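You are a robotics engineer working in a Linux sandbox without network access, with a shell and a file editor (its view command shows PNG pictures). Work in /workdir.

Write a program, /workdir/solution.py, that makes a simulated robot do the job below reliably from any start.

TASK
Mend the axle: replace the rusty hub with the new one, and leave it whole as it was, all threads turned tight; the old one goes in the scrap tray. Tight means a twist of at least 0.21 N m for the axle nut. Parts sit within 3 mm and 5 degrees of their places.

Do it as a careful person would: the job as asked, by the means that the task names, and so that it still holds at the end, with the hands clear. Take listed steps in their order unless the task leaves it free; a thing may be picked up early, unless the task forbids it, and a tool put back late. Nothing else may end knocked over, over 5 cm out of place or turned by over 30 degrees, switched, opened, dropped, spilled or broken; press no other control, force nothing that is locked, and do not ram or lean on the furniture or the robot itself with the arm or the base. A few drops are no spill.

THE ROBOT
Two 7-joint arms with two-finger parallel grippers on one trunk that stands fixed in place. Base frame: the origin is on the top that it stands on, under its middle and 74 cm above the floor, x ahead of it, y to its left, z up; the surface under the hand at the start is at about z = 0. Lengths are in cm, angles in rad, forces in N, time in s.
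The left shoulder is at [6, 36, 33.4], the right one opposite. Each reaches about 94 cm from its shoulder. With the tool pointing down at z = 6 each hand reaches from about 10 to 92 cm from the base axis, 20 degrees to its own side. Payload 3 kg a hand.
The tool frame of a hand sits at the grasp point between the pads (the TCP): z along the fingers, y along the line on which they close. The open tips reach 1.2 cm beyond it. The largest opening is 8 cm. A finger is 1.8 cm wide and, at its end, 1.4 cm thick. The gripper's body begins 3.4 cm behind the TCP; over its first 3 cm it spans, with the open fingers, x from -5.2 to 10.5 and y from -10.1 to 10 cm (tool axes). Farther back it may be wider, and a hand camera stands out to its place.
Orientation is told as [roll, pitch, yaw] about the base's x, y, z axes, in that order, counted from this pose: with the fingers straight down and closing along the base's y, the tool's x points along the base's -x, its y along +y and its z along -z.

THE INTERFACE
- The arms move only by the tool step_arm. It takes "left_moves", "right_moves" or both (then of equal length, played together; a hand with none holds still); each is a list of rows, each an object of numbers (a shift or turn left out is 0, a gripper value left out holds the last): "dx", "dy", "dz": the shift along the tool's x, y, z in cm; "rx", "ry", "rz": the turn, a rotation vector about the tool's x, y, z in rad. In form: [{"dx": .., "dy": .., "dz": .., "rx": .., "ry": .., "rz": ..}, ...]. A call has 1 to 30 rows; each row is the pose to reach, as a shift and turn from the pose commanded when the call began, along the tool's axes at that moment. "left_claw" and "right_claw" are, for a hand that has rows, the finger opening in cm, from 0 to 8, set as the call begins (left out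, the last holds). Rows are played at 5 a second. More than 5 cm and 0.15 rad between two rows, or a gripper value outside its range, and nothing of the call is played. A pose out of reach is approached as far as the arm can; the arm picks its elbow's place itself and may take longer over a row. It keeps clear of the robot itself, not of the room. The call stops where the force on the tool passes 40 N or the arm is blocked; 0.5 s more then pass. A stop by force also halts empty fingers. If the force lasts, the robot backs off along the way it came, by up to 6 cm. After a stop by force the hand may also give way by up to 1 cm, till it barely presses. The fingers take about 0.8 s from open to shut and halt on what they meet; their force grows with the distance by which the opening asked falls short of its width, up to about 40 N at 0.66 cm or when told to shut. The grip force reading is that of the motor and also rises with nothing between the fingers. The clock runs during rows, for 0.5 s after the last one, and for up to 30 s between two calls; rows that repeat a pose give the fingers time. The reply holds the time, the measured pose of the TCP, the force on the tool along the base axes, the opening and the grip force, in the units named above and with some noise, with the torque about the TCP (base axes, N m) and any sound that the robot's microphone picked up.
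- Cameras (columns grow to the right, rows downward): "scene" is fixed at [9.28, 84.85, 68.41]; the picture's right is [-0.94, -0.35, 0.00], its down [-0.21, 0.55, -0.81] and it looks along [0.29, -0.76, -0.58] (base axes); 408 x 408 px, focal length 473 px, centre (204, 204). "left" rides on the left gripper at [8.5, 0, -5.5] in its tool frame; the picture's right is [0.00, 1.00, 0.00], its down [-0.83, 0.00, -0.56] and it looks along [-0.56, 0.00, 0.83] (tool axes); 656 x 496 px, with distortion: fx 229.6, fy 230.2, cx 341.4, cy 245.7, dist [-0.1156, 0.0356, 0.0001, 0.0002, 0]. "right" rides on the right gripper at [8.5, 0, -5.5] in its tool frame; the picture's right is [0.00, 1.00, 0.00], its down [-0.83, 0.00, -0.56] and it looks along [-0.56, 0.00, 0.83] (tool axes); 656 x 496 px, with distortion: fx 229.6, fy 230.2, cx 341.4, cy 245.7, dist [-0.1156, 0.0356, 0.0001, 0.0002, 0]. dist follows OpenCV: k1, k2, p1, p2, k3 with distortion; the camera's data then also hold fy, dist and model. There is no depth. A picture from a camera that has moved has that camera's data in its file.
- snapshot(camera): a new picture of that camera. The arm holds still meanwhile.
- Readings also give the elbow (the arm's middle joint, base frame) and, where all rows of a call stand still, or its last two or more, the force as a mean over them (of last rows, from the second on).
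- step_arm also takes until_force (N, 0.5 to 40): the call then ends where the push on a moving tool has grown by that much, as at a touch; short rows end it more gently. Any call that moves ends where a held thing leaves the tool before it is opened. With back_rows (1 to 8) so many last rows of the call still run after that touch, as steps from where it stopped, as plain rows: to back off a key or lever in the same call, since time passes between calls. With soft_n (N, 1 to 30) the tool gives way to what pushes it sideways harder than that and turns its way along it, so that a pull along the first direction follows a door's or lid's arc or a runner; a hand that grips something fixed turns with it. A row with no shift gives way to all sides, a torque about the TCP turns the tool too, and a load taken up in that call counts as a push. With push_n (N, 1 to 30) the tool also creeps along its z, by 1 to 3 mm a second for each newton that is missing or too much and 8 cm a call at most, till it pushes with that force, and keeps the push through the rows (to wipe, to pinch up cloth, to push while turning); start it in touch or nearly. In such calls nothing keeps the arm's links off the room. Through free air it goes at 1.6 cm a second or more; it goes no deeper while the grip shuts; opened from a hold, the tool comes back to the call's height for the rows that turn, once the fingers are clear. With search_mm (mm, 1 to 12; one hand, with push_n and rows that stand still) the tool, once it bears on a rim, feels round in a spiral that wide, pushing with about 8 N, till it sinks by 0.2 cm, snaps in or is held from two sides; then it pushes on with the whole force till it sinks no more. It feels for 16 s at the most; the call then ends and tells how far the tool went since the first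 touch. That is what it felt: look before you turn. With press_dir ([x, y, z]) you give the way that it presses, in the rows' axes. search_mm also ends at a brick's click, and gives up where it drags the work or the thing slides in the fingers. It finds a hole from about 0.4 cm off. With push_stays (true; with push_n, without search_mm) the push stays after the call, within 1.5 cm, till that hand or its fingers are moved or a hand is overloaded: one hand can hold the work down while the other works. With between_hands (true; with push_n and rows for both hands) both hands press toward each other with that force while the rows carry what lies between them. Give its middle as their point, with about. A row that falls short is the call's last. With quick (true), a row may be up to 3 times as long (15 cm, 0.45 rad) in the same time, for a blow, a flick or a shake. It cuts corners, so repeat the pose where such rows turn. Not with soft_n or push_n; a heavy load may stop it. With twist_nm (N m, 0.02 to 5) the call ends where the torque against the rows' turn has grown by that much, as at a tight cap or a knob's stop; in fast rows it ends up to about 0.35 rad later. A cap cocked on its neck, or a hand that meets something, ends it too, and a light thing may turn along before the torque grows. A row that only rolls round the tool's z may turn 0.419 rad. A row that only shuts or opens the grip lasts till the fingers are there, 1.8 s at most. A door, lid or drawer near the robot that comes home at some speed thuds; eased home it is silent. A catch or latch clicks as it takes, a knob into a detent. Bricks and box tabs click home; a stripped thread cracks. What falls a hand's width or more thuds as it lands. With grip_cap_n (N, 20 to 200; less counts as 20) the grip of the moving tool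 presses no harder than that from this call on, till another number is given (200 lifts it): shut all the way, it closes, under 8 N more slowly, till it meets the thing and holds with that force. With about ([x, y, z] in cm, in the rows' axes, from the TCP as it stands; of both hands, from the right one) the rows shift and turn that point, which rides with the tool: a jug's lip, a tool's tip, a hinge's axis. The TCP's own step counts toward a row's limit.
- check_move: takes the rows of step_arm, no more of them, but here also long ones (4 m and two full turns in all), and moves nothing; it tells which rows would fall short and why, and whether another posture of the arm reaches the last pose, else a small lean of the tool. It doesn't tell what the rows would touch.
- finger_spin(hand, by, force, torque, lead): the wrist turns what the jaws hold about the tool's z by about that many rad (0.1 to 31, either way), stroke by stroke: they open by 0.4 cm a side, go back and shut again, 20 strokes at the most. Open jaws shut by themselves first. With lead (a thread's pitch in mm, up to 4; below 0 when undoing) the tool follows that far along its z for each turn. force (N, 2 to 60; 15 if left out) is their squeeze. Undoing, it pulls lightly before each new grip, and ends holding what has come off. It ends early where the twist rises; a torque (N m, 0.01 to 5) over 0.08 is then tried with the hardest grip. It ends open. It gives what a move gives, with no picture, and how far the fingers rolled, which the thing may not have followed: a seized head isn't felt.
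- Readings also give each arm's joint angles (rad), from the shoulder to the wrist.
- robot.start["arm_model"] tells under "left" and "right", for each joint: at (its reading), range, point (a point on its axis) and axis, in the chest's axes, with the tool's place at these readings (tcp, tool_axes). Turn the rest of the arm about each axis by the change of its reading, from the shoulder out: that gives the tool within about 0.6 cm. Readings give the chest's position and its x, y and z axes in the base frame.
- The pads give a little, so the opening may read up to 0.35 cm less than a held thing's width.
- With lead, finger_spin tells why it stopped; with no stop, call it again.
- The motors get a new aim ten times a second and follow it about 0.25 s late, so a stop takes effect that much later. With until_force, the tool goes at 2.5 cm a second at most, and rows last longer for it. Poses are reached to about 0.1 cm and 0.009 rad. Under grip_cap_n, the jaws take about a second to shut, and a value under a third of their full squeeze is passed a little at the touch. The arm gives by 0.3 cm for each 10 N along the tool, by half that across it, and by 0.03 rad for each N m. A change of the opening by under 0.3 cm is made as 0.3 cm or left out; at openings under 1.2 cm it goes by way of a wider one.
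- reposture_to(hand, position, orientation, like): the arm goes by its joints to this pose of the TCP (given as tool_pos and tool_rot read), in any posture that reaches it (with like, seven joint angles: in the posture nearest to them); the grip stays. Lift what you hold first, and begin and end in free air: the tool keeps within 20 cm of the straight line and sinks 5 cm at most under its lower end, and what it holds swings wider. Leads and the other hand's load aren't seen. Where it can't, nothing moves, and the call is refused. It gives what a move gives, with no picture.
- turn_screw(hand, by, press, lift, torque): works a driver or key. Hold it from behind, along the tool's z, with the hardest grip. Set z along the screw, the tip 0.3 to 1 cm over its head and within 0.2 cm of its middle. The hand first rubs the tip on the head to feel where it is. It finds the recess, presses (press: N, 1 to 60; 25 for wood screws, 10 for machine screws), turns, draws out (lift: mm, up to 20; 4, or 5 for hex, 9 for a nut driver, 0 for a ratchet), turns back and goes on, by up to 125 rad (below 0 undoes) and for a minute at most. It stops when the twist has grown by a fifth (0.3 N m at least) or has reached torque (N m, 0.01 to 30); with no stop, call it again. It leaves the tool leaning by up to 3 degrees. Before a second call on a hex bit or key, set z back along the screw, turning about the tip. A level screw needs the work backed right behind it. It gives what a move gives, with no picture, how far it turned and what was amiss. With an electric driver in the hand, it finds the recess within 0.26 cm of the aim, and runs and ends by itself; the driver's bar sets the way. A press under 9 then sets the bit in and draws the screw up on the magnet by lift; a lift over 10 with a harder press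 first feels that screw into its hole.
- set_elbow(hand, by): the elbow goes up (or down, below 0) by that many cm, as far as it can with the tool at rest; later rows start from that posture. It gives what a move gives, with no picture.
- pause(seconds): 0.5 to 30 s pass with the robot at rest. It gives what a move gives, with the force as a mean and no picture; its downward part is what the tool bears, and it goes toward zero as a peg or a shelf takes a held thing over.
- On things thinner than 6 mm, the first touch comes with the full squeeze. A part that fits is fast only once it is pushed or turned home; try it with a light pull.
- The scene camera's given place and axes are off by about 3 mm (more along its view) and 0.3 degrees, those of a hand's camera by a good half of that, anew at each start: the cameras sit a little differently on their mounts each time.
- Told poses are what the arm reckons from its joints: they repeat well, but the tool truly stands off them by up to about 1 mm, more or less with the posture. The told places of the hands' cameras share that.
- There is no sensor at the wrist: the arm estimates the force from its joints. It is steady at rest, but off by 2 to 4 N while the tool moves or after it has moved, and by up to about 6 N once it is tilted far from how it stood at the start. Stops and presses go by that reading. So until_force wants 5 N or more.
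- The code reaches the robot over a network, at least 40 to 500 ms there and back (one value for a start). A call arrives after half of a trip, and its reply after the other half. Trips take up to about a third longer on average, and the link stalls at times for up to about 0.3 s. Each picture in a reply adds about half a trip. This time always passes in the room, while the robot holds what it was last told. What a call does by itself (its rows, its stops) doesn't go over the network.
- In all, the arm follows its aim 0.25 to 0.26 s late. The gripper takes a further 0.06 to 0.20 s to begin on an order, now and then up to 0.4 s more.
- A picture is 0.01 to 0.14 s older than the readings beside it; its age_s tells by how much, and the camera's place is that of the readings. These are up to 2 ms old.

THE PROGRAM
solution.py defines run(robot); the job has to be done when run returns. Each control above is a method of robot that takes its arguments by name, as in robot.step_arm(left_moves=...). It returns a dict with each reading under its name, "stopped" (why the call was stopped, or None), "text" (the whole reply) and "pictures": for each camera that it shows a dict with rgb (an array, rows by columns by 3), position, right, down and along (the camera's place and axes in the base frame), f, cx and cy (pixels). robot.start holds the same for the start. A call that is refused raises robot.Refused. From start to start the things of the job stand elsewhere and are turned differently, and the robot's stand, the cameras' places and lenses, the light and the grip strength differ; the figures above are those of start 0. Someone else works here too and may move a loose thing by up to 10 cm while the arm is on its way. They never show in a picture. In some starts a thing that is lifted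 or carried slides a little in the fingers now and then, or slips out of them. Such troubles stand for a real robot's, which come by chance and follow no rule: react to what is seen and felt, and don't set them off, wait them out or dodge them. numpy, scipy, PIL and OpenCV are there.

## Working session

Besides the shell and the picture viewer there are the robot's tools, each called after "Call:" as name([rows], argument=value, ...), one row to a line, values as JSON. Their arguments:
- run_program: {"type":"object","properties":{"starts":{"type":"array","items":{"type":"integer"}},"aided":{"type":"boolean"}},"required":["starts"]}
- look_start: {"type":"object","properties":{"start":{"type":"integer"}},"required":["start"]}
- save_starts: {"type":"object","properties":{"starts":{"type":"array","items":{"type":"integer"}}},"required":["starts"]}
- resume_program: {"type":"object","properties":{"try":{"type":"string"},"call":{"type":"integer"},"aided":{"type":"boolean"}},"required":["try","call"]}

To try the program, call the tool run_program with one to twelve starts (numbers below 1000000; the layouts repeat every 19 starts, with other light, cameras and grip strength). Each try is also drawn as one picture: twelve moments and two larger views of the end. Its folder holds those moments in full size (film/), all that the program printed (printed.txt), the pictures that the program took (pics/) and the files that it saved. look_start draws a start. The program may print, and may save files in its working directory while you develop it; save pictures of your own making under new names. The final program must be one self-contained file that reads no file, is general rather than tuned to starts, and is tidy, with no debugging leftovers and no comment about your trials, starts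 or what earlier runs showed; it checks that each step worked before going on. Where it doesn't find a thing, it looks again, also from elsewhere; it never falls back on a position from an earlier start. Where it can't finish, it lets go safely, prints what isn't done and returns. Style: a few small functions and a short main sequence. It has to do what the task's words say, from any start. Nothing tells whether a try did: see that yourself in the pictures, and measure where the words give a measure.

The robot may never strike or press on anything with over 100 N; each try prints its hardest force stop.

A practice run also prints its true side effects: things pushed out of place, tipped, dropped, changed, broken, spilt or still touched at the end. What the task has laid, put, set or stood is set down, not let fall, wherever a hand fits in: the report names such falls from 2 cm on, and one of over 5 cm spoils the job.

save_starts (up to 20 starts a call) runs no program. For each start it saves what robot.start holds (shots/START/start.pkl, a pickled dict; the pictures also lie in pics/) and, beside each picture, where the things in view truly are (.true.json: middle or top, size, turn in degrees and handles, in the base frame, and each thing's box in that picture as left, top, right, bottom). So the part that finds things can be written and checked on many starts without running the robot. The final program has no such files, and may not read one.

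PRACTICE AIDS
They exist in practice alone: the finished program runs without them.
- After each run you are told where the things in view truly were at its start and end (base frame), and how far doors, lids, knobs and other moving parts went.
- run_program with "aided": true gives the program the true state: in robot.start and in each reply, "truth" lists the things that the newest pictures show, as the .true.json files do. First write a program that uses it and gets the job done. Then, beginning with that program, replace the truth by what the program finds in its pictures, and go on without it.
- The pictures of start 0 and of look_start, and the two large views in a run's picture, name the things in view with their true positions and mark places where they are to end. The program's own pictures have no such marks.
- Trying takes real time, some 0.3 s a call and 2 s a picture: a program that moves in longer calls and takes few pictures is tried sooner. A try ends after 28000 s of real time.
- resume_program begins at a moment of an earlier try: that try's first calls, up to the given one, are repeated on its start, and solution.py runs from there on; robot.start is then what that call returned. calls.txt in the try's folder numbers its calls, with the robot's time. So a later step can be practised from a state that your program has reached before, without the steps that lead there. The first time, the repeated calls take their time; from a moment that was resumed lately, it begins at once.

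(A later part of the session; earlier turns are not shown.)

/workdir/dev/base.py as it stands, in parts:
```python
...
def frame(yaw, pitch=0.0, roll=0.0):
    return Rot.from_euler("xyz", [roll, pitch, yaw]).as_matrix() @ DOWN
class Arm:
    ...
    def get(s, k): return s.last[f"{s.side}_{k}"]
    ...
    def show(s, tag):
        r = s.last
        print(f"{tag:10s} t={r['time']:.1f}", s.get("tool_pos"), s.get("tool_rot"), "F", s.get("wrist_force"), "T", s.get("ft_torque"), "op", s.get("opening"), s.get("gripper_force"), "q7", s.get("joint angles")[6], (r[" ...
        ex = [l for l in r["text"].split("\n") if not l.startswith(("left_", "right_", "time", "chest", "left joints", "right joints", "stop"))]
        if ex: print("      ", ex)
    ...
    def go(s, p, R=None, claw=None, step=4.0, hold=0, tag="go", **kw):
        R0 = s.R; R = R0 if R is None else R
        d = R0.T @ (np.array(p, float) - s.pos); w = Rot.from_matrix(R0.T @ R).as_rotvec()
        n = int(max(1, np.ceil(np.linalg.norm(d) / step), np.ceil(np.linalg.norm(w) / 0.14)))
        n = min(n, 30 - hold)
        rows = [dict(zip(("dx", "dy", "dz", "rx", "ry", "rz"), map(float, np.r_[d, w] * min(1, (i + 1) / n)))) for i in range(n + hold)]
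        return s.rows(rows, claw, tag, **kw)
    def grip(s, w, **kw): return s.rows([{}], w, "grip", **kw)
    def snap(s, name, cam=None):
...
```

View /tmp/m.png

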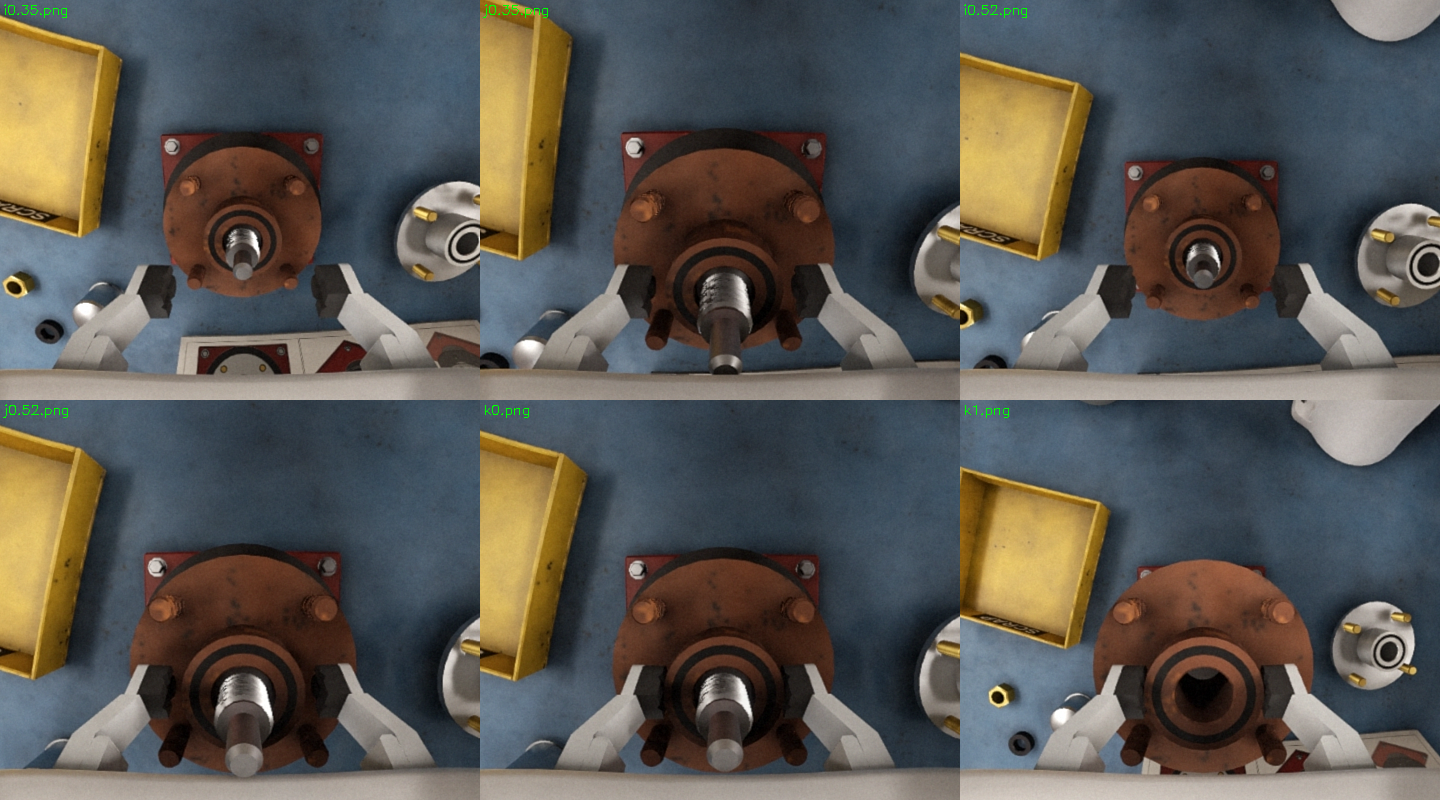

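```bash
cd /workdir
cat > dev/e10.py <<'EOF'
def T(A,name):
    for t in A.last["truth"]:
        if t["name"]==name: return t
def quiet(s,tag):
    r=s.last; t=T(s,s.watch) if getattr(s,"watch",None) else None
    ex=[l for l in r["text"].split("\n") if l.startswith(("heard","stopped","left hand","right hand"))]
    now={x["name"]:np.array(x["centre"]) for x in r["truth"] if "centre" in x}
    for k,v in now.items():
        if k in SEEN and k!=getattr(s,"watch",None) and np.linalg.norm(v-SEEN[k])>.5: print("MOVED",k,SEEN[k],v,"t",r["time"],tag,s.pos)
    SEEN.update(now)
    if t and s.get("gripper_force")>5:
        rel=np.r_[np.array(t["centre"])-s.pos,t["tilt"]/10]
        if s.rel is not None and np.linalg.norm(rel-s.rel)>.2: print("SLID",s.watch,s.rel.round(2),rel.round(2),"t",r["time"],tag,s.pos,s.get("opening"),ex)
        s.rel=rel
    else: s.rel=None
    if any("leaves" in e or "left the" in e or "thud" in e or "reach" in e for e in ex): print("EV",tag,r["time"],s.pos,s.get("opening"),s.get("gripper_force"),[e[:200] for e in ex],t and (t["centre"],t["tilt"]))
SEEN={}
Arm.show=quiet; Arm.rel=None
def run(robot):
    global WATCH
    WATCH=()
    L = Arm(robot, "left"); Rr=Arm(robot,"right"); L.show("start")
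    c=np.array(T(L,"rusty hub")["centre"])*[1,1,0]; h=np.array(T(L,"new hub")["centre"])*[1,1,0]
    Rr.go([45,-40,42],frame(0)); L.last=Rr.last
    L.go(c+[5,5,36],frame(0),claw=7); robot.snapshot(camera="left"); L.go(c+[0,0,22],frame(0)); L.watch="dust cap"
    for i in range(3):
        L.go(c+[0,0,14.2],step=2); L.grip(0); L.go(c+[0,0,15.2],step=.2,tag="pull")
        for p in ([0,0,22],[8,-15,22],[8,-15,10],[8,-15,22],[0,0,22],[0,0,18.5]):
            L.go(c+p,frame(0),tag=f"cap{i} {p}")
            if L.get("opening")<4 or L.last["stopped"]: break
        if L.get("opening")<4 or L.last["stopped"]:
            L.last=robot.pause(seconds=2); print("LOST",T(L,"dust cap")); L.snap("lost"); L.grip(7); L.go(L.pos*[1,1,0]+[0,0,24]); break
        L.go(c+[0,0,14],step=.2,until_force=6); L.grip(7)
    L.watch=None; L.go(c+[0,0,24])
    A,yaw=L,0
    if np.hypot(*(h[:2]-[6,36]))<29:
        if np.hypot(*(h[:2]-[6,-36]))>77: print("skip"); return
        L.go([45,40,45]); Rr.last=L.last; A,yaw=Rr,.8
        A.go(c+[0,0,36],frame(yaw))
    for i in range(3):
        A.go(h+[0,0,24],frame(yaw),claw=6.5); A.go(h+[0,0,12]); A.last=robot.snapshot(camera=A.side); h=np.array(T(A,"new hub")["centre"])*[1,1,0]
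        A.go(h+[0,0,12]); A.go(h+[0,0,5.7],step=1); h2=np.array(T(A,"new hub")["centre"])*[1,1,0]
        if np.linalg.norm(h2-h)>1: print("late move"); A.go(h+[0,0,24]); h=h2; continue
        A.watch="new hub"; A.grip(0)
        for p in (h+[0,0,10],h+[0,0,24],c+[0,0,24],h+[0,0,24],h+[0,0,7]):
            A.go(p,tag=f"hub{i} {p}")
            if A.get("opening")<4 or A.last["stopped"]: break
        if A.get("opening")<4 or A.last["stopped"]:
            A.last=robot.pause(seconds=2); print("LOST",T(A,"new hub")); A.snap("lost2"); A.grip(7); A.go(A.pos*[1,1,0]+[0,0,24]); break
        A.go(h+[0,0,5],step=.2,until_force=7); A.grip(6.5); A.watch=None
EOF
cat dev/base.py dev/e10.py > solution.py
```

```text
(no output)
```

Call:
run_program(starts=[2,3,4,5,6,7,8,10,11,12,13,14], aided=true)

```text
start 2: the program crashed; ended at 74 s after 41 calls; force stops 0; side effects: none; picture: runs/012_start2/film.png
truly, at the start (base frame, cm): new hub middle [39.6, 33.0, 2.6], turned -24.0 degrees; dust cap middle [35.0, 9.0, 13.7], turned -90.0 degrees; rusty hub middle [35.0, 9.0, 8.8], turned -90.0 degrees; scrap tray top [42.3, -19.9, 0.4], turned -56.0 degrees; wheel hub leaflet middle [62.2, 38.3, 13.3], turned -91.0 degrees; scrap tray middle [42.3, -19.9, 1.8], turned -56.0 degrees; rust loosener can middle [68.0, -34.0, 11.0], turned -110.0 degrees
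truly, at the end (base frame, cm): new hub middle [39.6, 33.0, 2.6], turned -24.0 degrees; dust cap middle [35.0, 9.0, 13.8], turned -99.0 degrees; rusty hub middle [35.0, 9.0, 8.8], turned -90.0 degrees; scrap tray top [42.3, -19.9, 0.4], turned -56.0 degrees; wheel hub leaflet middle [62.2, 38.3, 13.3], turned -91.0 degrees; rust loosener can middle [68.0, -34.0, 11.0], turned -110.0 degrees; brake cleaner can middle [69.0, -43.0, 9.8], turned -78.0 degrees
Traceback (most recent call last):
  File "solution.py", line 85, in run
    A.go(h+[0,0,12]); A.go(h+[0,0,5.7],step=1); h2=np.array(T(A,"new hub")["centre"])*[1,1,0]
    ~~~~^^^^^^^^^^^^
  File "solution.py", line 27, in go
    R0 = s.R; R = R0 if R is None else R
         ^^^
  File "solution.py", line 16, in R
    r = s.get("tool_rot"); return frame(r[2], r[1], r[0])
  File "solution.py", line 11, in get
    def get(s, k): return s.last[f"{s.side}_{k}"]
                          ~~~~~~^^^^^^^^^^^^^^^^^
KeyError: 'left_tool_rot'

start 3: the program crashed; ended at 74 s after 43 calls; force stops 0; side effects: none; picture: runs/012_start3/film.png
truly, at the start (base frame, cm): new hub middle [24.3, 32.6, 2.6], turned -122.0 degrees; dust cap middle [30.0, 9.0, 13.7], turned -90.0 degrees; rusty hub middle [30.0, 9.0, 8.8], turned -90.0 degrees; scrap tray top [41.4, -12.5, 0.4], turned -96.0 degrees; wheel hub leaflet middle [52.3, 32.8, 13.3], turned -85.0 degrees; scrap tray middle [41.4, -12.5, 1.8], turned -96.0 degrees; rust loosener can middle [63.0, -34.0, 11.0], turned -110.0 degrees
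truly, at the end (base frame, cm): new hub middle [24.3, 32.6, 2.6], turned -122.0 degrees; dust cap middle [30.0, 9.0, 13.8], turned -89.0 degrees; rusty hub middle [30.0, 9.0, 8.8], turned -90.0 degrees; scrap tray top [41.4, -12.5, 0.4], turned -96.0 degrees; wheel hub leaflet middle [52.3, 32.8, 13.3], turned -85.0 degrees; washer fluid pitcher middle [2.1, 55.0, 7.5], turned -85.0 degrees
Traceback (most recent call last):
  File "solution.py", line 85, in run
    A.go(h+[0,0,12]); A.go(h+[0,0,5.7],step=1); h2=np.array(T(A,"new hub")["centre"])*[1,1,0]
    ~~~~^^^^^^^^^^^^
  File "solution.py", line 27, in go
    R0 = s.R; R = R0 if R is None else R
         ^^^
  File "solution.py", line 16, in R
    r = s.get("tool_rot"); return frame(r[2], r[1], r[0])
  File "solution.py", line 11, in get
    def get(s, k): return s.last[f"{s.side}_{k}"]
                          ~~~~~~^^^^^^^^^^^^^^^^^
KeyError: 'right_tool_rot'

start 4: the program crashed; ended at 69 s after 41 calls; force stops 0; side effects: none; picture: runs/012_start4/film.png
truly, at the start (base frame, cm): new hub middle [38.5, 22.7, 2.6], turned 46.0 degrees; dust cap middle [35.0, 4.0, 13.7], turned -90.0 degrees; rusty hub middle [35.0, 4.0, 8.8], turned -90.0 degrees; rust loosener can middle [68.0, -39.0, 11.0], turned -110.0 degrees; wheel hub leaflet middle [59.4, 27.6, 13.3], turned -88.0 degrees; brake cleaner can middle [69.0, -48.0, 9.8], turned -78.0 degrees; oil bottle middle [68.0, -69.0, 11.2], turned -82.0 degrees
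truly, at the end (base frame, cm): new hub middle [38.5, 22.7, 2.6], turned 46.0 degrees; dust cap middle [35.0, 4.0, 13.8], turned -90.0 degrees; rusty hub middle [35.0, 4.0, 8.8], turned -90.0 degrees; scrap tray top [31.2, -23.7, 0.4], turned -57.0 degrees; wheel hub leaflet middle [59.4, 27.6, 13.3], turned -88.0 degrees; rust loosener can middle [68.0, -39.0, 11.0], turned -110.0 degrees; brake cleaner can middle [69.0, -48.0, 9.8], turned -78.0 degrees
Traceback (most recent call last):
  File "solution.py", line 85, in run
    A.go(h+[0,0,12]); A.go(h+[0,0,5.7],step=1); h2=np.array(T(A,"new hub")["centre"])*[1,1,0]
    ~~~~^^^^^^^^^^^^
  File "solution.py", line 27, in go
    R0 = s.R; R = R0 if R is None else R
         ^^^
  File "solution.py", line 16, in R
    r = s.get("tool_rot"); return frame(r[2], r[1], r[0])
  File "solution.py", line 11, in get
    def get(s, k): return s.last[f"{s.side}_{k}"]
                          ~~~~~~^^^^^^^^^^^^^^^^^
KeyError: 'left_tool_rot'

start 5: the program crashed; ended at 65 s after 41 calls; force stops 0; side effects: none; picture: runs/012_start5/film.png
truly, at the start (base frame, cm): new hub middle [44.6, 18.3, 2.6], turned -105.0 degrees; dust cap middle [27.6, 6.4, 13.7], turned -135.0 degrees; rusty hub middle [27.6, 6.4, 8.8], turned -135.0 degrees; scrap tray top [24.2, -17.2, 0.4], turned -100.0 degrees; wheel hub leaflet middle [63.6, 4.7, 13.3], turned -133.0 degrees; washer fluid pitcher middle [40.3, 58.7, 7.5], turned -130.0 degrees
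truly, at the end (base frame, cm): new hub middle [44.6, 18.3, 2.6], turned -105.0 degrees; dust cap middle [27.6, 6.4, 13.8], turned -134.0 degrees; rusty hub middle [27.6, 6.4, 8.8], turned -135.0 degrees; scrap tray top [24.2, -17.2, 0.4], turned -100.0 degrees; wheel hub leaflet middle [63.6, 4.7, 13.3], turned -133.0 degrees; rust loosener can middle [20.5, -47.4, 11.0], turned -155.0 degrees; washer fluid pitcher middle [40.3, 58.7, 7.5], turned -130.0 degrees; scrap tray middle [24.2, -17.2, 1.8], turned -100.0 degrees
Traceback (most recent call last):
  File "solution.py", line 85, in run
    A.go(h+[0,0,12]); A.go(h+[0,0,5.7],step=1); h2=np.array(T(A,"new hub")["centre"])*[1,1,0]
    ~~~~^^^^^^^^^^^^
  File "solution.py", line 27, in go
    R0 = s.R; R = R0 if R is None else R
         ^^^
  File "solution.py", line 16, in R
    r = s.get("tool_rot"); return frame(r[2], r[1], r[0])
  File "solution.py", line 11, in get
    def get(s, k): return s.last[f"{s.side}_{k}"]
                          ~~~~~~^^^^^^^^^^^^^^^^^
KeyError: 'left_tool_rot'

start 6: the program crashed; ended at 68 s after 41 calls; force stops 0; side effects: none; picture: runs/012_start6/film.png
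truly, at the start (base frame, cm): new hub middle [35.5, 29.2, 2.6], turned -89.0 degrees; dust cap middle [30.0, 9.0, 13.7], turned -90.0 degrees; rusty hub middle [30.0, 9.0, 8.8], turned -90.0 degrees; scrap tray top [25.2, -15.8, 0.4], turned -60.0 degrees; rust loosener can middle [63.0, -34.0, 11.0], turned -110.0 degrees; wheel hub leaflet middle [57.4, 33.7, 13.3], turned -96.0 degrees; brake cleaner can middle [64.0, -43.0, 9.8], turned -78.0 degrees; scrap tray middle [25.2, -15.8, 1.8], turned -60.0 degrees
truly, at the end (base frame, cm): new hub middle [35.5, 29.2, 2.6], turned -89.0 degrees; rusty hub middle [30.0, 9.0, 8.8], turned -90.0 degrees; scrap tray top [25.2, -15.8, 0.4], turned -60.0 degrees; wheel hub leaflet middle [57.4, 33.7, 13.3], turned -96.0 degrees; rust loosener can middle [63.0, -34.0, 11.0], turned -110.0 degrees; brake cleaner can middle [64.0, -43.0, 9.8], turned -78.0 degrees; oil bottle middle [63.0, -64.0, 11.2], turned -82.0 degrees
Traceback (most recent call last):
  File "solution.py", line 85, in run
    A.go(h+[0,0,12]); A.go(h+[0,0,5.7],step=1); h2=np.array(T(A,"new hub")["centre"])*[1,1,0]
    ~~~~^^^^^^^^^^^^
  File "solution.py", line 27, in go
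    R0 = s.R; R = R0 if R is None else R
         ^^^
  File "solution.py", line 16, in R
    r = s.get("tool_rot"); return frame(r[2], r[1], r[0])
  File "solution.py", line 11, in get
    def get(s, k): return s.last[f"{s.side}_{k}"]
                          ~~~~~~^^^^^^^^^^^^^^^^^
KeyError: 'left_tool_rot'

start 7: the program crashed; ended at 53 s after 29 calls; force stops 0; side effects: none; picture: runs/012_start7/film.png
truly, at the start (base frame, cm): new hub middle [29.5, 34.3, 2.6], turned 39.0 degrees; dust cap middle [30.0, 9.0, 13.7], turned -90.0 degrees; rusty hub middle [30.0, 9.0, 8.8], turned -90.0 degrees; scrap tray top [35.9, -15.4, 0.4], turned -102.0 degrees; wheel hub leaflet middle [55.4, 32.7, 13.3], turned -94.0 degrees; rust loosener can middle [63.0, -34.0, 11.0], turned -110.0 degrees; scrap tray middle [35.9, -15.4, 1.8], turned -102.0 degrees; brake cleaner can middle [64.0, -43.0, 9.8], turned -78.0 degrees
truly, at the end (base frame, cm): new hub middle [29.5, 34.3, 2.6], turned 39.0 degrees; dust cap middle [30.0, 9.0, 13.8], turned -87.0 degrees; rusty hub middle [30.0, 9.0, 8.8], turned -90.0 degrees; scrap tray top [35.9, -15.4, 0.4], turned -102.0 degrees; wheel hub leaflet middle [55.4, 32.7, 13.3], turned -94.0 degrees
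EV cap1 [0, 0, 22] 33.2 [29.91  9.02 22.  ] 2.87 0.0 ['stopped in row 2 (left hand): the held thing left the tool; the commanded pose is now the measured one'] ([30.0, 9.0, 13.8], 0)
LOST {'name': 'dust cap', 'centre': [30.0, 9.0, 13.8], 'size': [4.7, 4.7, 4.4], 'yaw': -87.0, 'tilt': 0, 'foot_top_z': [11.6, 16.0]}
   truth: []
Traceback (most recent call last):
  File "solution.py", line 85, in run
    A.go(h+[0,0,12]); A.go(h+[0,0,5.7],step=1); h2=np.array(T(A,"new hub")["centre"])*[1,1,0]
    ~~~~^^^^^^^^^^^^
  File "solution.py", line 27, in go
    R0 = s.R; R = R0 if R is None else R
         ^^^
  File "solution.py", line 16, in R
    r = s.get("tool_rot"); return frame(r[2], r[1], r[0])
  File "solution.py", line 11, in get
    def get(s, k): return s.last[f"{s.side}_{k}"]
                          ~~~~~~^^^^^^^^^^^^^^^^^
KeyError: 'right_tool_rot'

start 8: the program crashed; ended at 72 s after 43 calls; force stops 0; side effects: none; picture: runs/012_start8/film.png
truly, at the start (base frame, cm): new hub middle [17.5, 20.6, 2.6], turned 36.0 degrees; dust cap middle [35.0, 14.0, 13.7], turned -90.0 degrees; rusty hub middle [35.0, 14.0, 8.8], turned -90.0 degrees; wheel hub leaflet middle [61.5, 40.9, 13.3], turned -83.0 degrees; rust loosener can middle [68.0, -29.0, 11.0], turned -110.0 degrees
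truly, at the end (base frame, cm): new hub middle [17.5, 20.6, 2.6], turned 36.0 degrees; dust cap middle [35.0, 14.0, 13.8], turned -91.0 degrees; rusty hub middle [35.0, 14.0, 8.8], turned -90.0 degrees; scrap tray top [32.5, -15.8, 0.4], turned -91.0 degrees; wheel hub leaflet middle [61.5, 40.9, 13.3], turned -83.0 degrees; scrap tray middle [32.5, -15.8, 1.8], turned -91.0 degrees
EV go 70.7 [20.95 19.19 26.46] 6.51 0.1 ['right hand out of reach, approached as far as the arm can: row 5 (row 5: the arm would meet the other arm; short by 0.8 cm and 0.0 rad)'] None
EV go 71.5 [21.   19.18 26.49] 6.51 0.0 ['right hand out of reach, approached as far as the arm can: row 1 (row 1: the arm would meet the other arm; short by 3.7 cm and 0.0 rad)'] None
Traceback (most recent call last):
  File "solution.py", line 85, in run
    A.go(h+[0,0,12]); A.go(h+[0,0,5.7],step=1); h2=np.array(T(A,"new hub")["centre"])*[1,1,0]
    ~~~~^^^^^^^^^^^^
  File "solution.py", line 27, in go
    R0 = s.R; R = R0 if R is None else R
         ^^^
  File "solution.py", line 16, in R
    r = s.get("tool_rot"); return frame(r[2], r[1], r[0])
  File "solution.py", line 11, in get
    def get(s, k): return s.last[f"{s.side}_{k}"]
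                          ~~~~~~^^^^^^^^^^^^^^^^^
KeyError: 'right_tool_rot'

start 10: the program crashed; ended at 79 s after 43 calls; force stops 0; side effects: none; picture: runs/012_start10/film.png
truly, at the start (base frame, cm): new hub middle [15.7, 11.3, 2.6], turned 114.0 degrees; dust cap middle [35.0, 4.0, 13.7], turned -90.0 degrees; rusty hub middle [35.0, 4.0, 8.8], turned -90.0 degrees; scrap tray top [27.1, -25.7, 0.4], turned -72.0 degrees; rust loosener can middle [68.0, -39.0, 11.0], turned -110.0 degrees; brake cleaner can middle [69.0, -48.0, 9.8], turned -78.0 degrees; wheel hub leaflet middle [53.1, 39.7, 13.3], turned -76.0 degrees; oil bottle middle [68.0, -69.0, 11.2], turned -82.0 degrees
truly, at the end (base frame, cm): new hub middle [15.7, 11.3, 2.6], turned 114.0 degrees; dust cap middle [35.0, 4.0, 13.8], turned -90.0 degrees; rusty hub middle [35.0, 4.0, 8.8], turned -90.0 degrees; scrap tray top [27.1, -25.7, 0.4], turned -72.0 degrees; wheel hub leaflet middle [53.1, 39.7, 13.3], turned -76.0 degrees; scrap tray middle [27.1, -25.7, 1.8], turned -72.0 degrees; washer fluid pitcher middle [7.2, 52.3, 7.5], turned -81.0 degrees
Traceback (most recent call last):
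  File "solution.py", line 85, in run
    A.go(h+[0,0,12]); A.go(h+[0,0,5.7],step=1); h2=np.array(T(A,"new hub")["centre"])*[1,1,0]
    ~~~~^^^^^^^^^^^^
  File "solution.py", line 27, in go
    R0 = s.R; R = R0 if R is None else R
         ^^^
  File "solution.py", line 16, in R
    r = s.get("tool_rot"); return frame(r[2], r[1], r[0])
  File "solution.py", line 11, in get
    def get(s, k): return s.last[f"{s.side}_{k}"]
                          ~~~~~~^^^^^^^^^^^^^^^^^
KeyError: 'right_tool_rot'

start 11: the program crashed; ended at 85 s after 43 calls; force stops 0; side effects: none; picture: runs/012_start11/film.png
truly, at the start (base frame, cm): new hub middle [32.0, 32.1, 2.6], turned 7.0 degrees; dust cap middle [35.0, 14.0, 13.7], turned -90.0 degrees; rusty hub middle [35.0, 14.0, 8.8], turned -90.0 degrees; wheel hub leaflet middle [58.5, 48.4, 13.3], turned -89.0 degrees; rust loosener can middle [68.0, -29.0, 11.0], turned -110.0 degrees
truly, at the end (base frame, cm): new hub middle [32.0, 32.1, 2.6], turned 7.0 degrees; dust cap middle [35.0, 14.0, 13.8], turned -89.0 degrees; rusty hub middle [35.0, 14.0, 8.8], turned -90.0 degrees; scrap tray top [24.1, -15.2, 0.4], turned -120.0 degrees; wheel hub leaflet middle [58.5, 48.4, 13.3], turned -89.0 degrees; washer fluid pitcher middle [7.0, 60.0, 7.5], turned -85.0 degrees
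Traceback (most recent call last):
  File "solution.py", line 85, in run
    A.go(h+[0,0,12]); A.go(h+[0,0,5.7],step=1); h2=np.array(T(A,"new hub")["centre"])*[1,1,0]
    ~~~~^^^^^^^^^^^^
  File "solution.py", line 27, in go
    R0 = s.R; R = R0 if R is None else R
         ^^^
  File "solution.py", line 16, in R
    r = s.get("tool_rot"); return frame(r[2], r[1], r[0])
  File "solution.py", line 11, in get
    def get(s, k): return s.last[f"{s.side}_{k}"]
                          ~~~~~~^^^^^^^^^^^^^^^^^
KeyError: 'right_tool_rot'

start 12: the program crashed; ended at 66 s after 41 calls; force stops 0; side effects: none; picture: runs/012_start12/film.png
truly, at the start (base frame, cm): new hub middle [38.2, 48.4, 2.6], turned 155.0 degrees; dust cap middle [35.0, 14.0, 13.7], turned -90.0 degrees; rusty hub middle [35.0, 14.0, 8.8], turned -90.0 degrees; scrap tray top [22.5, -9.5, 0.4], turned -84.0 degrees; wheel hub leaflet middle [60.0, 42.1, 13.3], turned -92.0 degrees
truly, at the end (base frame, cm): new hub middle [38.2, 48.4, 2.6], turned 155.0 degrees; dust cap middle [35.0, 14.0, 13.8], turned -91.0 degrees; rusty hub middle [35.0, 14.0, 8.8], turned -90.0 degrees; scrap tray top [22.5, -9.5, 0.4], turned -84.0 degrees; wheel hub leaflet middle [60.0, 42.1, 13.3], turned -92.0 degrees; washer fluid pitcher middle [7.1, 60.0, 7.5], turned -85.0 degrees; rust loosener can middle [68.0, -29.0, 11.0], turned -110.0 degrees; brake cleaner can middle [69.0, -38.0, 9.8], turned -78.0 degrees; oil bottle middle [68.0, -59.0, 11.2], turned -82.0 degrees
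Traceback (most recent call last):
  File "solution.py", line 85, in run
    A.go(h+[0,0,12]); A.go(h+[0,0,5.7],step=1); h2=np.array(T(A,"new hub")["centre"])*[1,1,0]
    ~~~~^^^^^^^^^^^^
  File "solution.py", line 27, in go
    R0 = s.R; R = R0 if R is None else R
         ^^^
  File "solution.py", line 16, in R
    r = s.get("tool_rot"); return frame(r[2], r[1], r[0])
  File "solution.py", line 11, in get
    def get(s, k): return s.last[f"{s.side}_{k}"]
                          ~~~~~~^^^^^^^^^^^^^^^^^
KeyError: 'left_tool_rot'

start 13: the program crashed; ended at 73 s after 43 calls; force stops 0; side effects: none; picture: runs/012_start13/film.png
truly, at the start (base frame, cm): new hub middle [28.2, 31.8, 2.6], turned 18.0 degrees; dust cap middle [35.0, 9.0, 13.7], turned -90.0 degrees; rusty hub middle [35.0, 9.0, 8.8], turned -90.0 degrees; scrap tray top [23.8, -14.3, 0.4], turned -68.0 degrees; wheel hub leaflet middle [56.0, 25.6, 13.3], turned -84.0 degrees
truly, at the end (base frame, cm): new hub middle [28.2, 31.8, 2.6], turned 18.0 degrees; dust cap middle [35.0, 9.0, 13.8], turned -89.0 degrees; rusty hub middle [35.0, 9.0, 8.8], turned -90.0 degrees; scrap tray top [23.8, -14.3, 0.4], turned -68.0 degrees; wheel hub leaflet middle [56.0, 25.6, 13.3], turned -84.0 degrees; washer fluid pitcher middle [7.1, 55.0, 7.5], turned -85.0 degrees
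Traceback (most recent call last):
  File "solution.py", line 85, in run
    A.go(h+[0,0,12]); A.go(h+[0,0,5.7],step=1); h2=np.array(T(A,"new hub")["centre"])*[1,1,0]
    ~~~~^^^^^^^^^^^^
  File "solution.py", line 27, in go
    R0 = s.R; R = R0 if R is None else R
         ^^^
  File "solution.py", line 16, in R
    r = s.get("tool_rot"); return frame(r[2], r[1], r[0])
  File "solution.py", line 11, in get
    def get(s, k): return s.last[f"{s.side}_{k}"]
                          ~~~~~~^^^^^^^^^^^^^^^^^
KeyError: 'right_tool_rot'

start 14: the program crashed; ended at 69 s after 41 calls; force stops 0; side effects: none; picture: runs/012_start14/film.png
truly, at the start (base frame, cm): new hub middle [38.1, 27.4, 2.6], turned 88.0 degrees; dust cap middle [35.0, 9.0, 13.7], turned -90.0 degrees; rusty hub middle [35.0, 9.0, 8.8], turned -90.0 degrees; wheel hub leaflet middle [57.0, 28.6, 13.3], turned -91.0 degrees; rust loosener can middle [68.0, -34.0, 11.0], turned -110.0 degrees; brake cleaner can middle [69.0, -43.0, 9.8], turned -78.0 degrees
truly, at the end (base frame, cm): new hub middle [38.1, 27.4, 2.6], turned 88.0 degrees; dust cap middle [35.0, 9.0, 13.8], turned -89.0 degrees; rusty hub middle [35.0, 9.0, 8.8], turned -90.0 degrees; scrap tray top [31.8, -19.7, 0.4], turned -77.0 degrees; wheel hub leaflet middle [57.0, 28.6, 13.3], turned -91.0 degrees; rust loosener can middle [68.0, -34.0, 11.0], turned -110.0 degrees; brake cleaner can middle [69.0, -43.0, 9.8], turned -78.0 degrees
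Traceback (most recent call last):
  File "solution.py", line 85, in run
    A.go(h+[0,0,12]); A.go(h+[0,0,5.7],step=1); h2=np.array(T(A,"new hub")["centre"])*[1,1,0]
    ~~~~^^^^^^^^^^^^
  File "solution.py", line 27, in go
    R0 = s.R; R = R0 if R is None else R
         ^^^
  File "solution.py", line 16, in R
    r = s.get("tool_rot"); return frame(r[2], r[1], r[0])
  File "solution.py", line 11, in get
    def get(s, k): return s.last[f"{s.side}_{k}"]
                          ~~~~~~^^^^^^^^^^^^^^^^^
KeyError: 'left_tool_rot'
```

Call:
run_program(starts=[7], aided=true)

```text
start 7: the program ran to its end; ended at 117 s after 66 calls; force stops 0; side effects: none; picture: runs/013_start7/film.png
truly, at the start (base frame, cm): new hub middle [29.5, 34.3, 2.6], turned 39.0 degrees; dust cap middle [30.0, 9.0, 13.7], turned -90.0 degrees; rusty hub middle [30.0, 9.0, 8.8], turned -90.0 degrees; scrap tray top [35.9, -15.4, 0.4], turned -102.0 degrees; wheel hub leaflet middle [55.4, 32.7, 13.3], turned -94.0 degrees; rust loosener can middle [63.0, -34.0, 11.0], turned -110.0 degrees; scrap tray middle [35.9, -15.4, 1.8], turned -102.0 degrees; brake cleaner can middle [64.0, -43.0, 9.8], turned -78.0 degrees
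truly, at the end (base frame, cm): new hub middle [28.8, 36.2, 2.6], turned 37.0 degrees; dust cap middle [30.0, 9.0, 13.8], turned -89.0 degrees; rusty hub middle [30.0, 9.0, 8.8], turned -90.0 degrees; scrap tray top [35.9, -15.4, 0.4], turned -102.0 degrees; wheel hub leaflet middle [55.4, 32.7, 13.3], turned -94.0 degrees; washer fluid pitcher middle [2.0, 55.0, 7.5], turned -85.0 degrees
EV hub1 [29.5 34.4 10. ] 110.5 [29.4  34.44 10.07] 0.28 0.0 ['stopped in row 2 (right hand): the held thing left the tool; the commanded pose is now the measured one'] ([28.8, 36.2, 2.6], 0)
LOST {'name': 'new hub', 'centre': [28.8, 36.2, 2.6], 'size': [12.2, 12.2, 5.2], 'yaw': 37.0, 'tilt': 0, 'foot_top_z': [0.0, 5.2]}
   truth: []
```

```bash
cd /workdir; python3 - <<'EOF'
s=open('dev/e10.py').read()
i=s.index('def run(robot)')
s=s[:i]+'''
def cycle(robot,A,name,yaw,zg,path,op):
    for k in range(3):
        t=T(A,name); h=np.array(t["centre"])*[1,1,0]
        if t["tilt"]>10: print("TIPPED",t); return False
        top=t["foot_top_z"][1]
        A.watch=None; A.go(h+[0,0,23],frame(yaw),claw=op); A.go(h+[0,0,top+4]); robot.snapshot(camera=A.side); A.go(h+[0,0,top+4])
        if np.linalg.norm(np.array(T(A,name)["centre"])*[1,1,0]-h)<.5: break
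    A.go(h+[0,0,top+zg],step=1); A.watch=name; A.grip(0); A.go(h+[0,0,top+zg+1],step=.3,tag="pull")
    for p in path+[h+[0,0,23],h+[0,0,top+zg+2]]:
        if A.get("opening")<4 or A.last["stopped"]: break
        A.go(p,frame(yaw),tag=f"{name} {p}")
    if A.get("opening")<4 or A.last["stopped"]:
        A.last=robot.pause(seconds=2); t=T(A,name); print("LOST",name,h,t and (t["centre"],t["tilt"])); A.grip(op); A.go(A.pos*[1,1,0]+[0,0,23]); robot.snapshot(camera=A.side); A.go(A.pos); return T(A,name) is not None
    A.go(h+[0,0,top+zg-.5],step=.2,until_force=6); A.grip(op); A.watch=None; A.go(h+[0,0,23]); return True
def run(robot):
    L = Arm(robot, "left"); Rr=Arm(robot,"right"); L.show("start")
    c=np.array(T(L,"rusty hub")["centre"])*[1,1,0]; h=np.array(T(L,"new hub")["centre"])*[1,1,0]
    Rr.go([45,-40,42],frame(0)); L.last=Rr.last
    L.go(c+[5,5,36],frame(0),claw=7); robot.snapshot(camera="left"); L.go(c+[0,0,23],frame(0))
    for i in range(6):
        if not cycle(robot,L,"dust cap",0,-1.7,[c+[0,0,23],c+[8,-15,23],c+[8,-15,10],c+[8,-15,23]],7): break
    A,yaw=L,0
    if np.hypot(*(h[:2]-[6,36]))<29:
        L.go([45,40,45]); Rr.last=L.last; A,yaw=Rr,.8
        A.go(c+[0,0,36],frame(yaw))
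    A.go(h+[0,0,23],frame(yaw)); robot.snapshot(camera=A.side); A.go(h+[0,0,23],frame(yaw))
    for i in range(6):
        if not cycle(robot,A,"new hub",yaw,.5,[h+[0,0,23],c+[0,0,24]],6.5): break
'''
open('dev/e10.py','w').write(s)
EOF
cat dev/base.py dev/e10.py > solution.py
```

```text
(no output)
```

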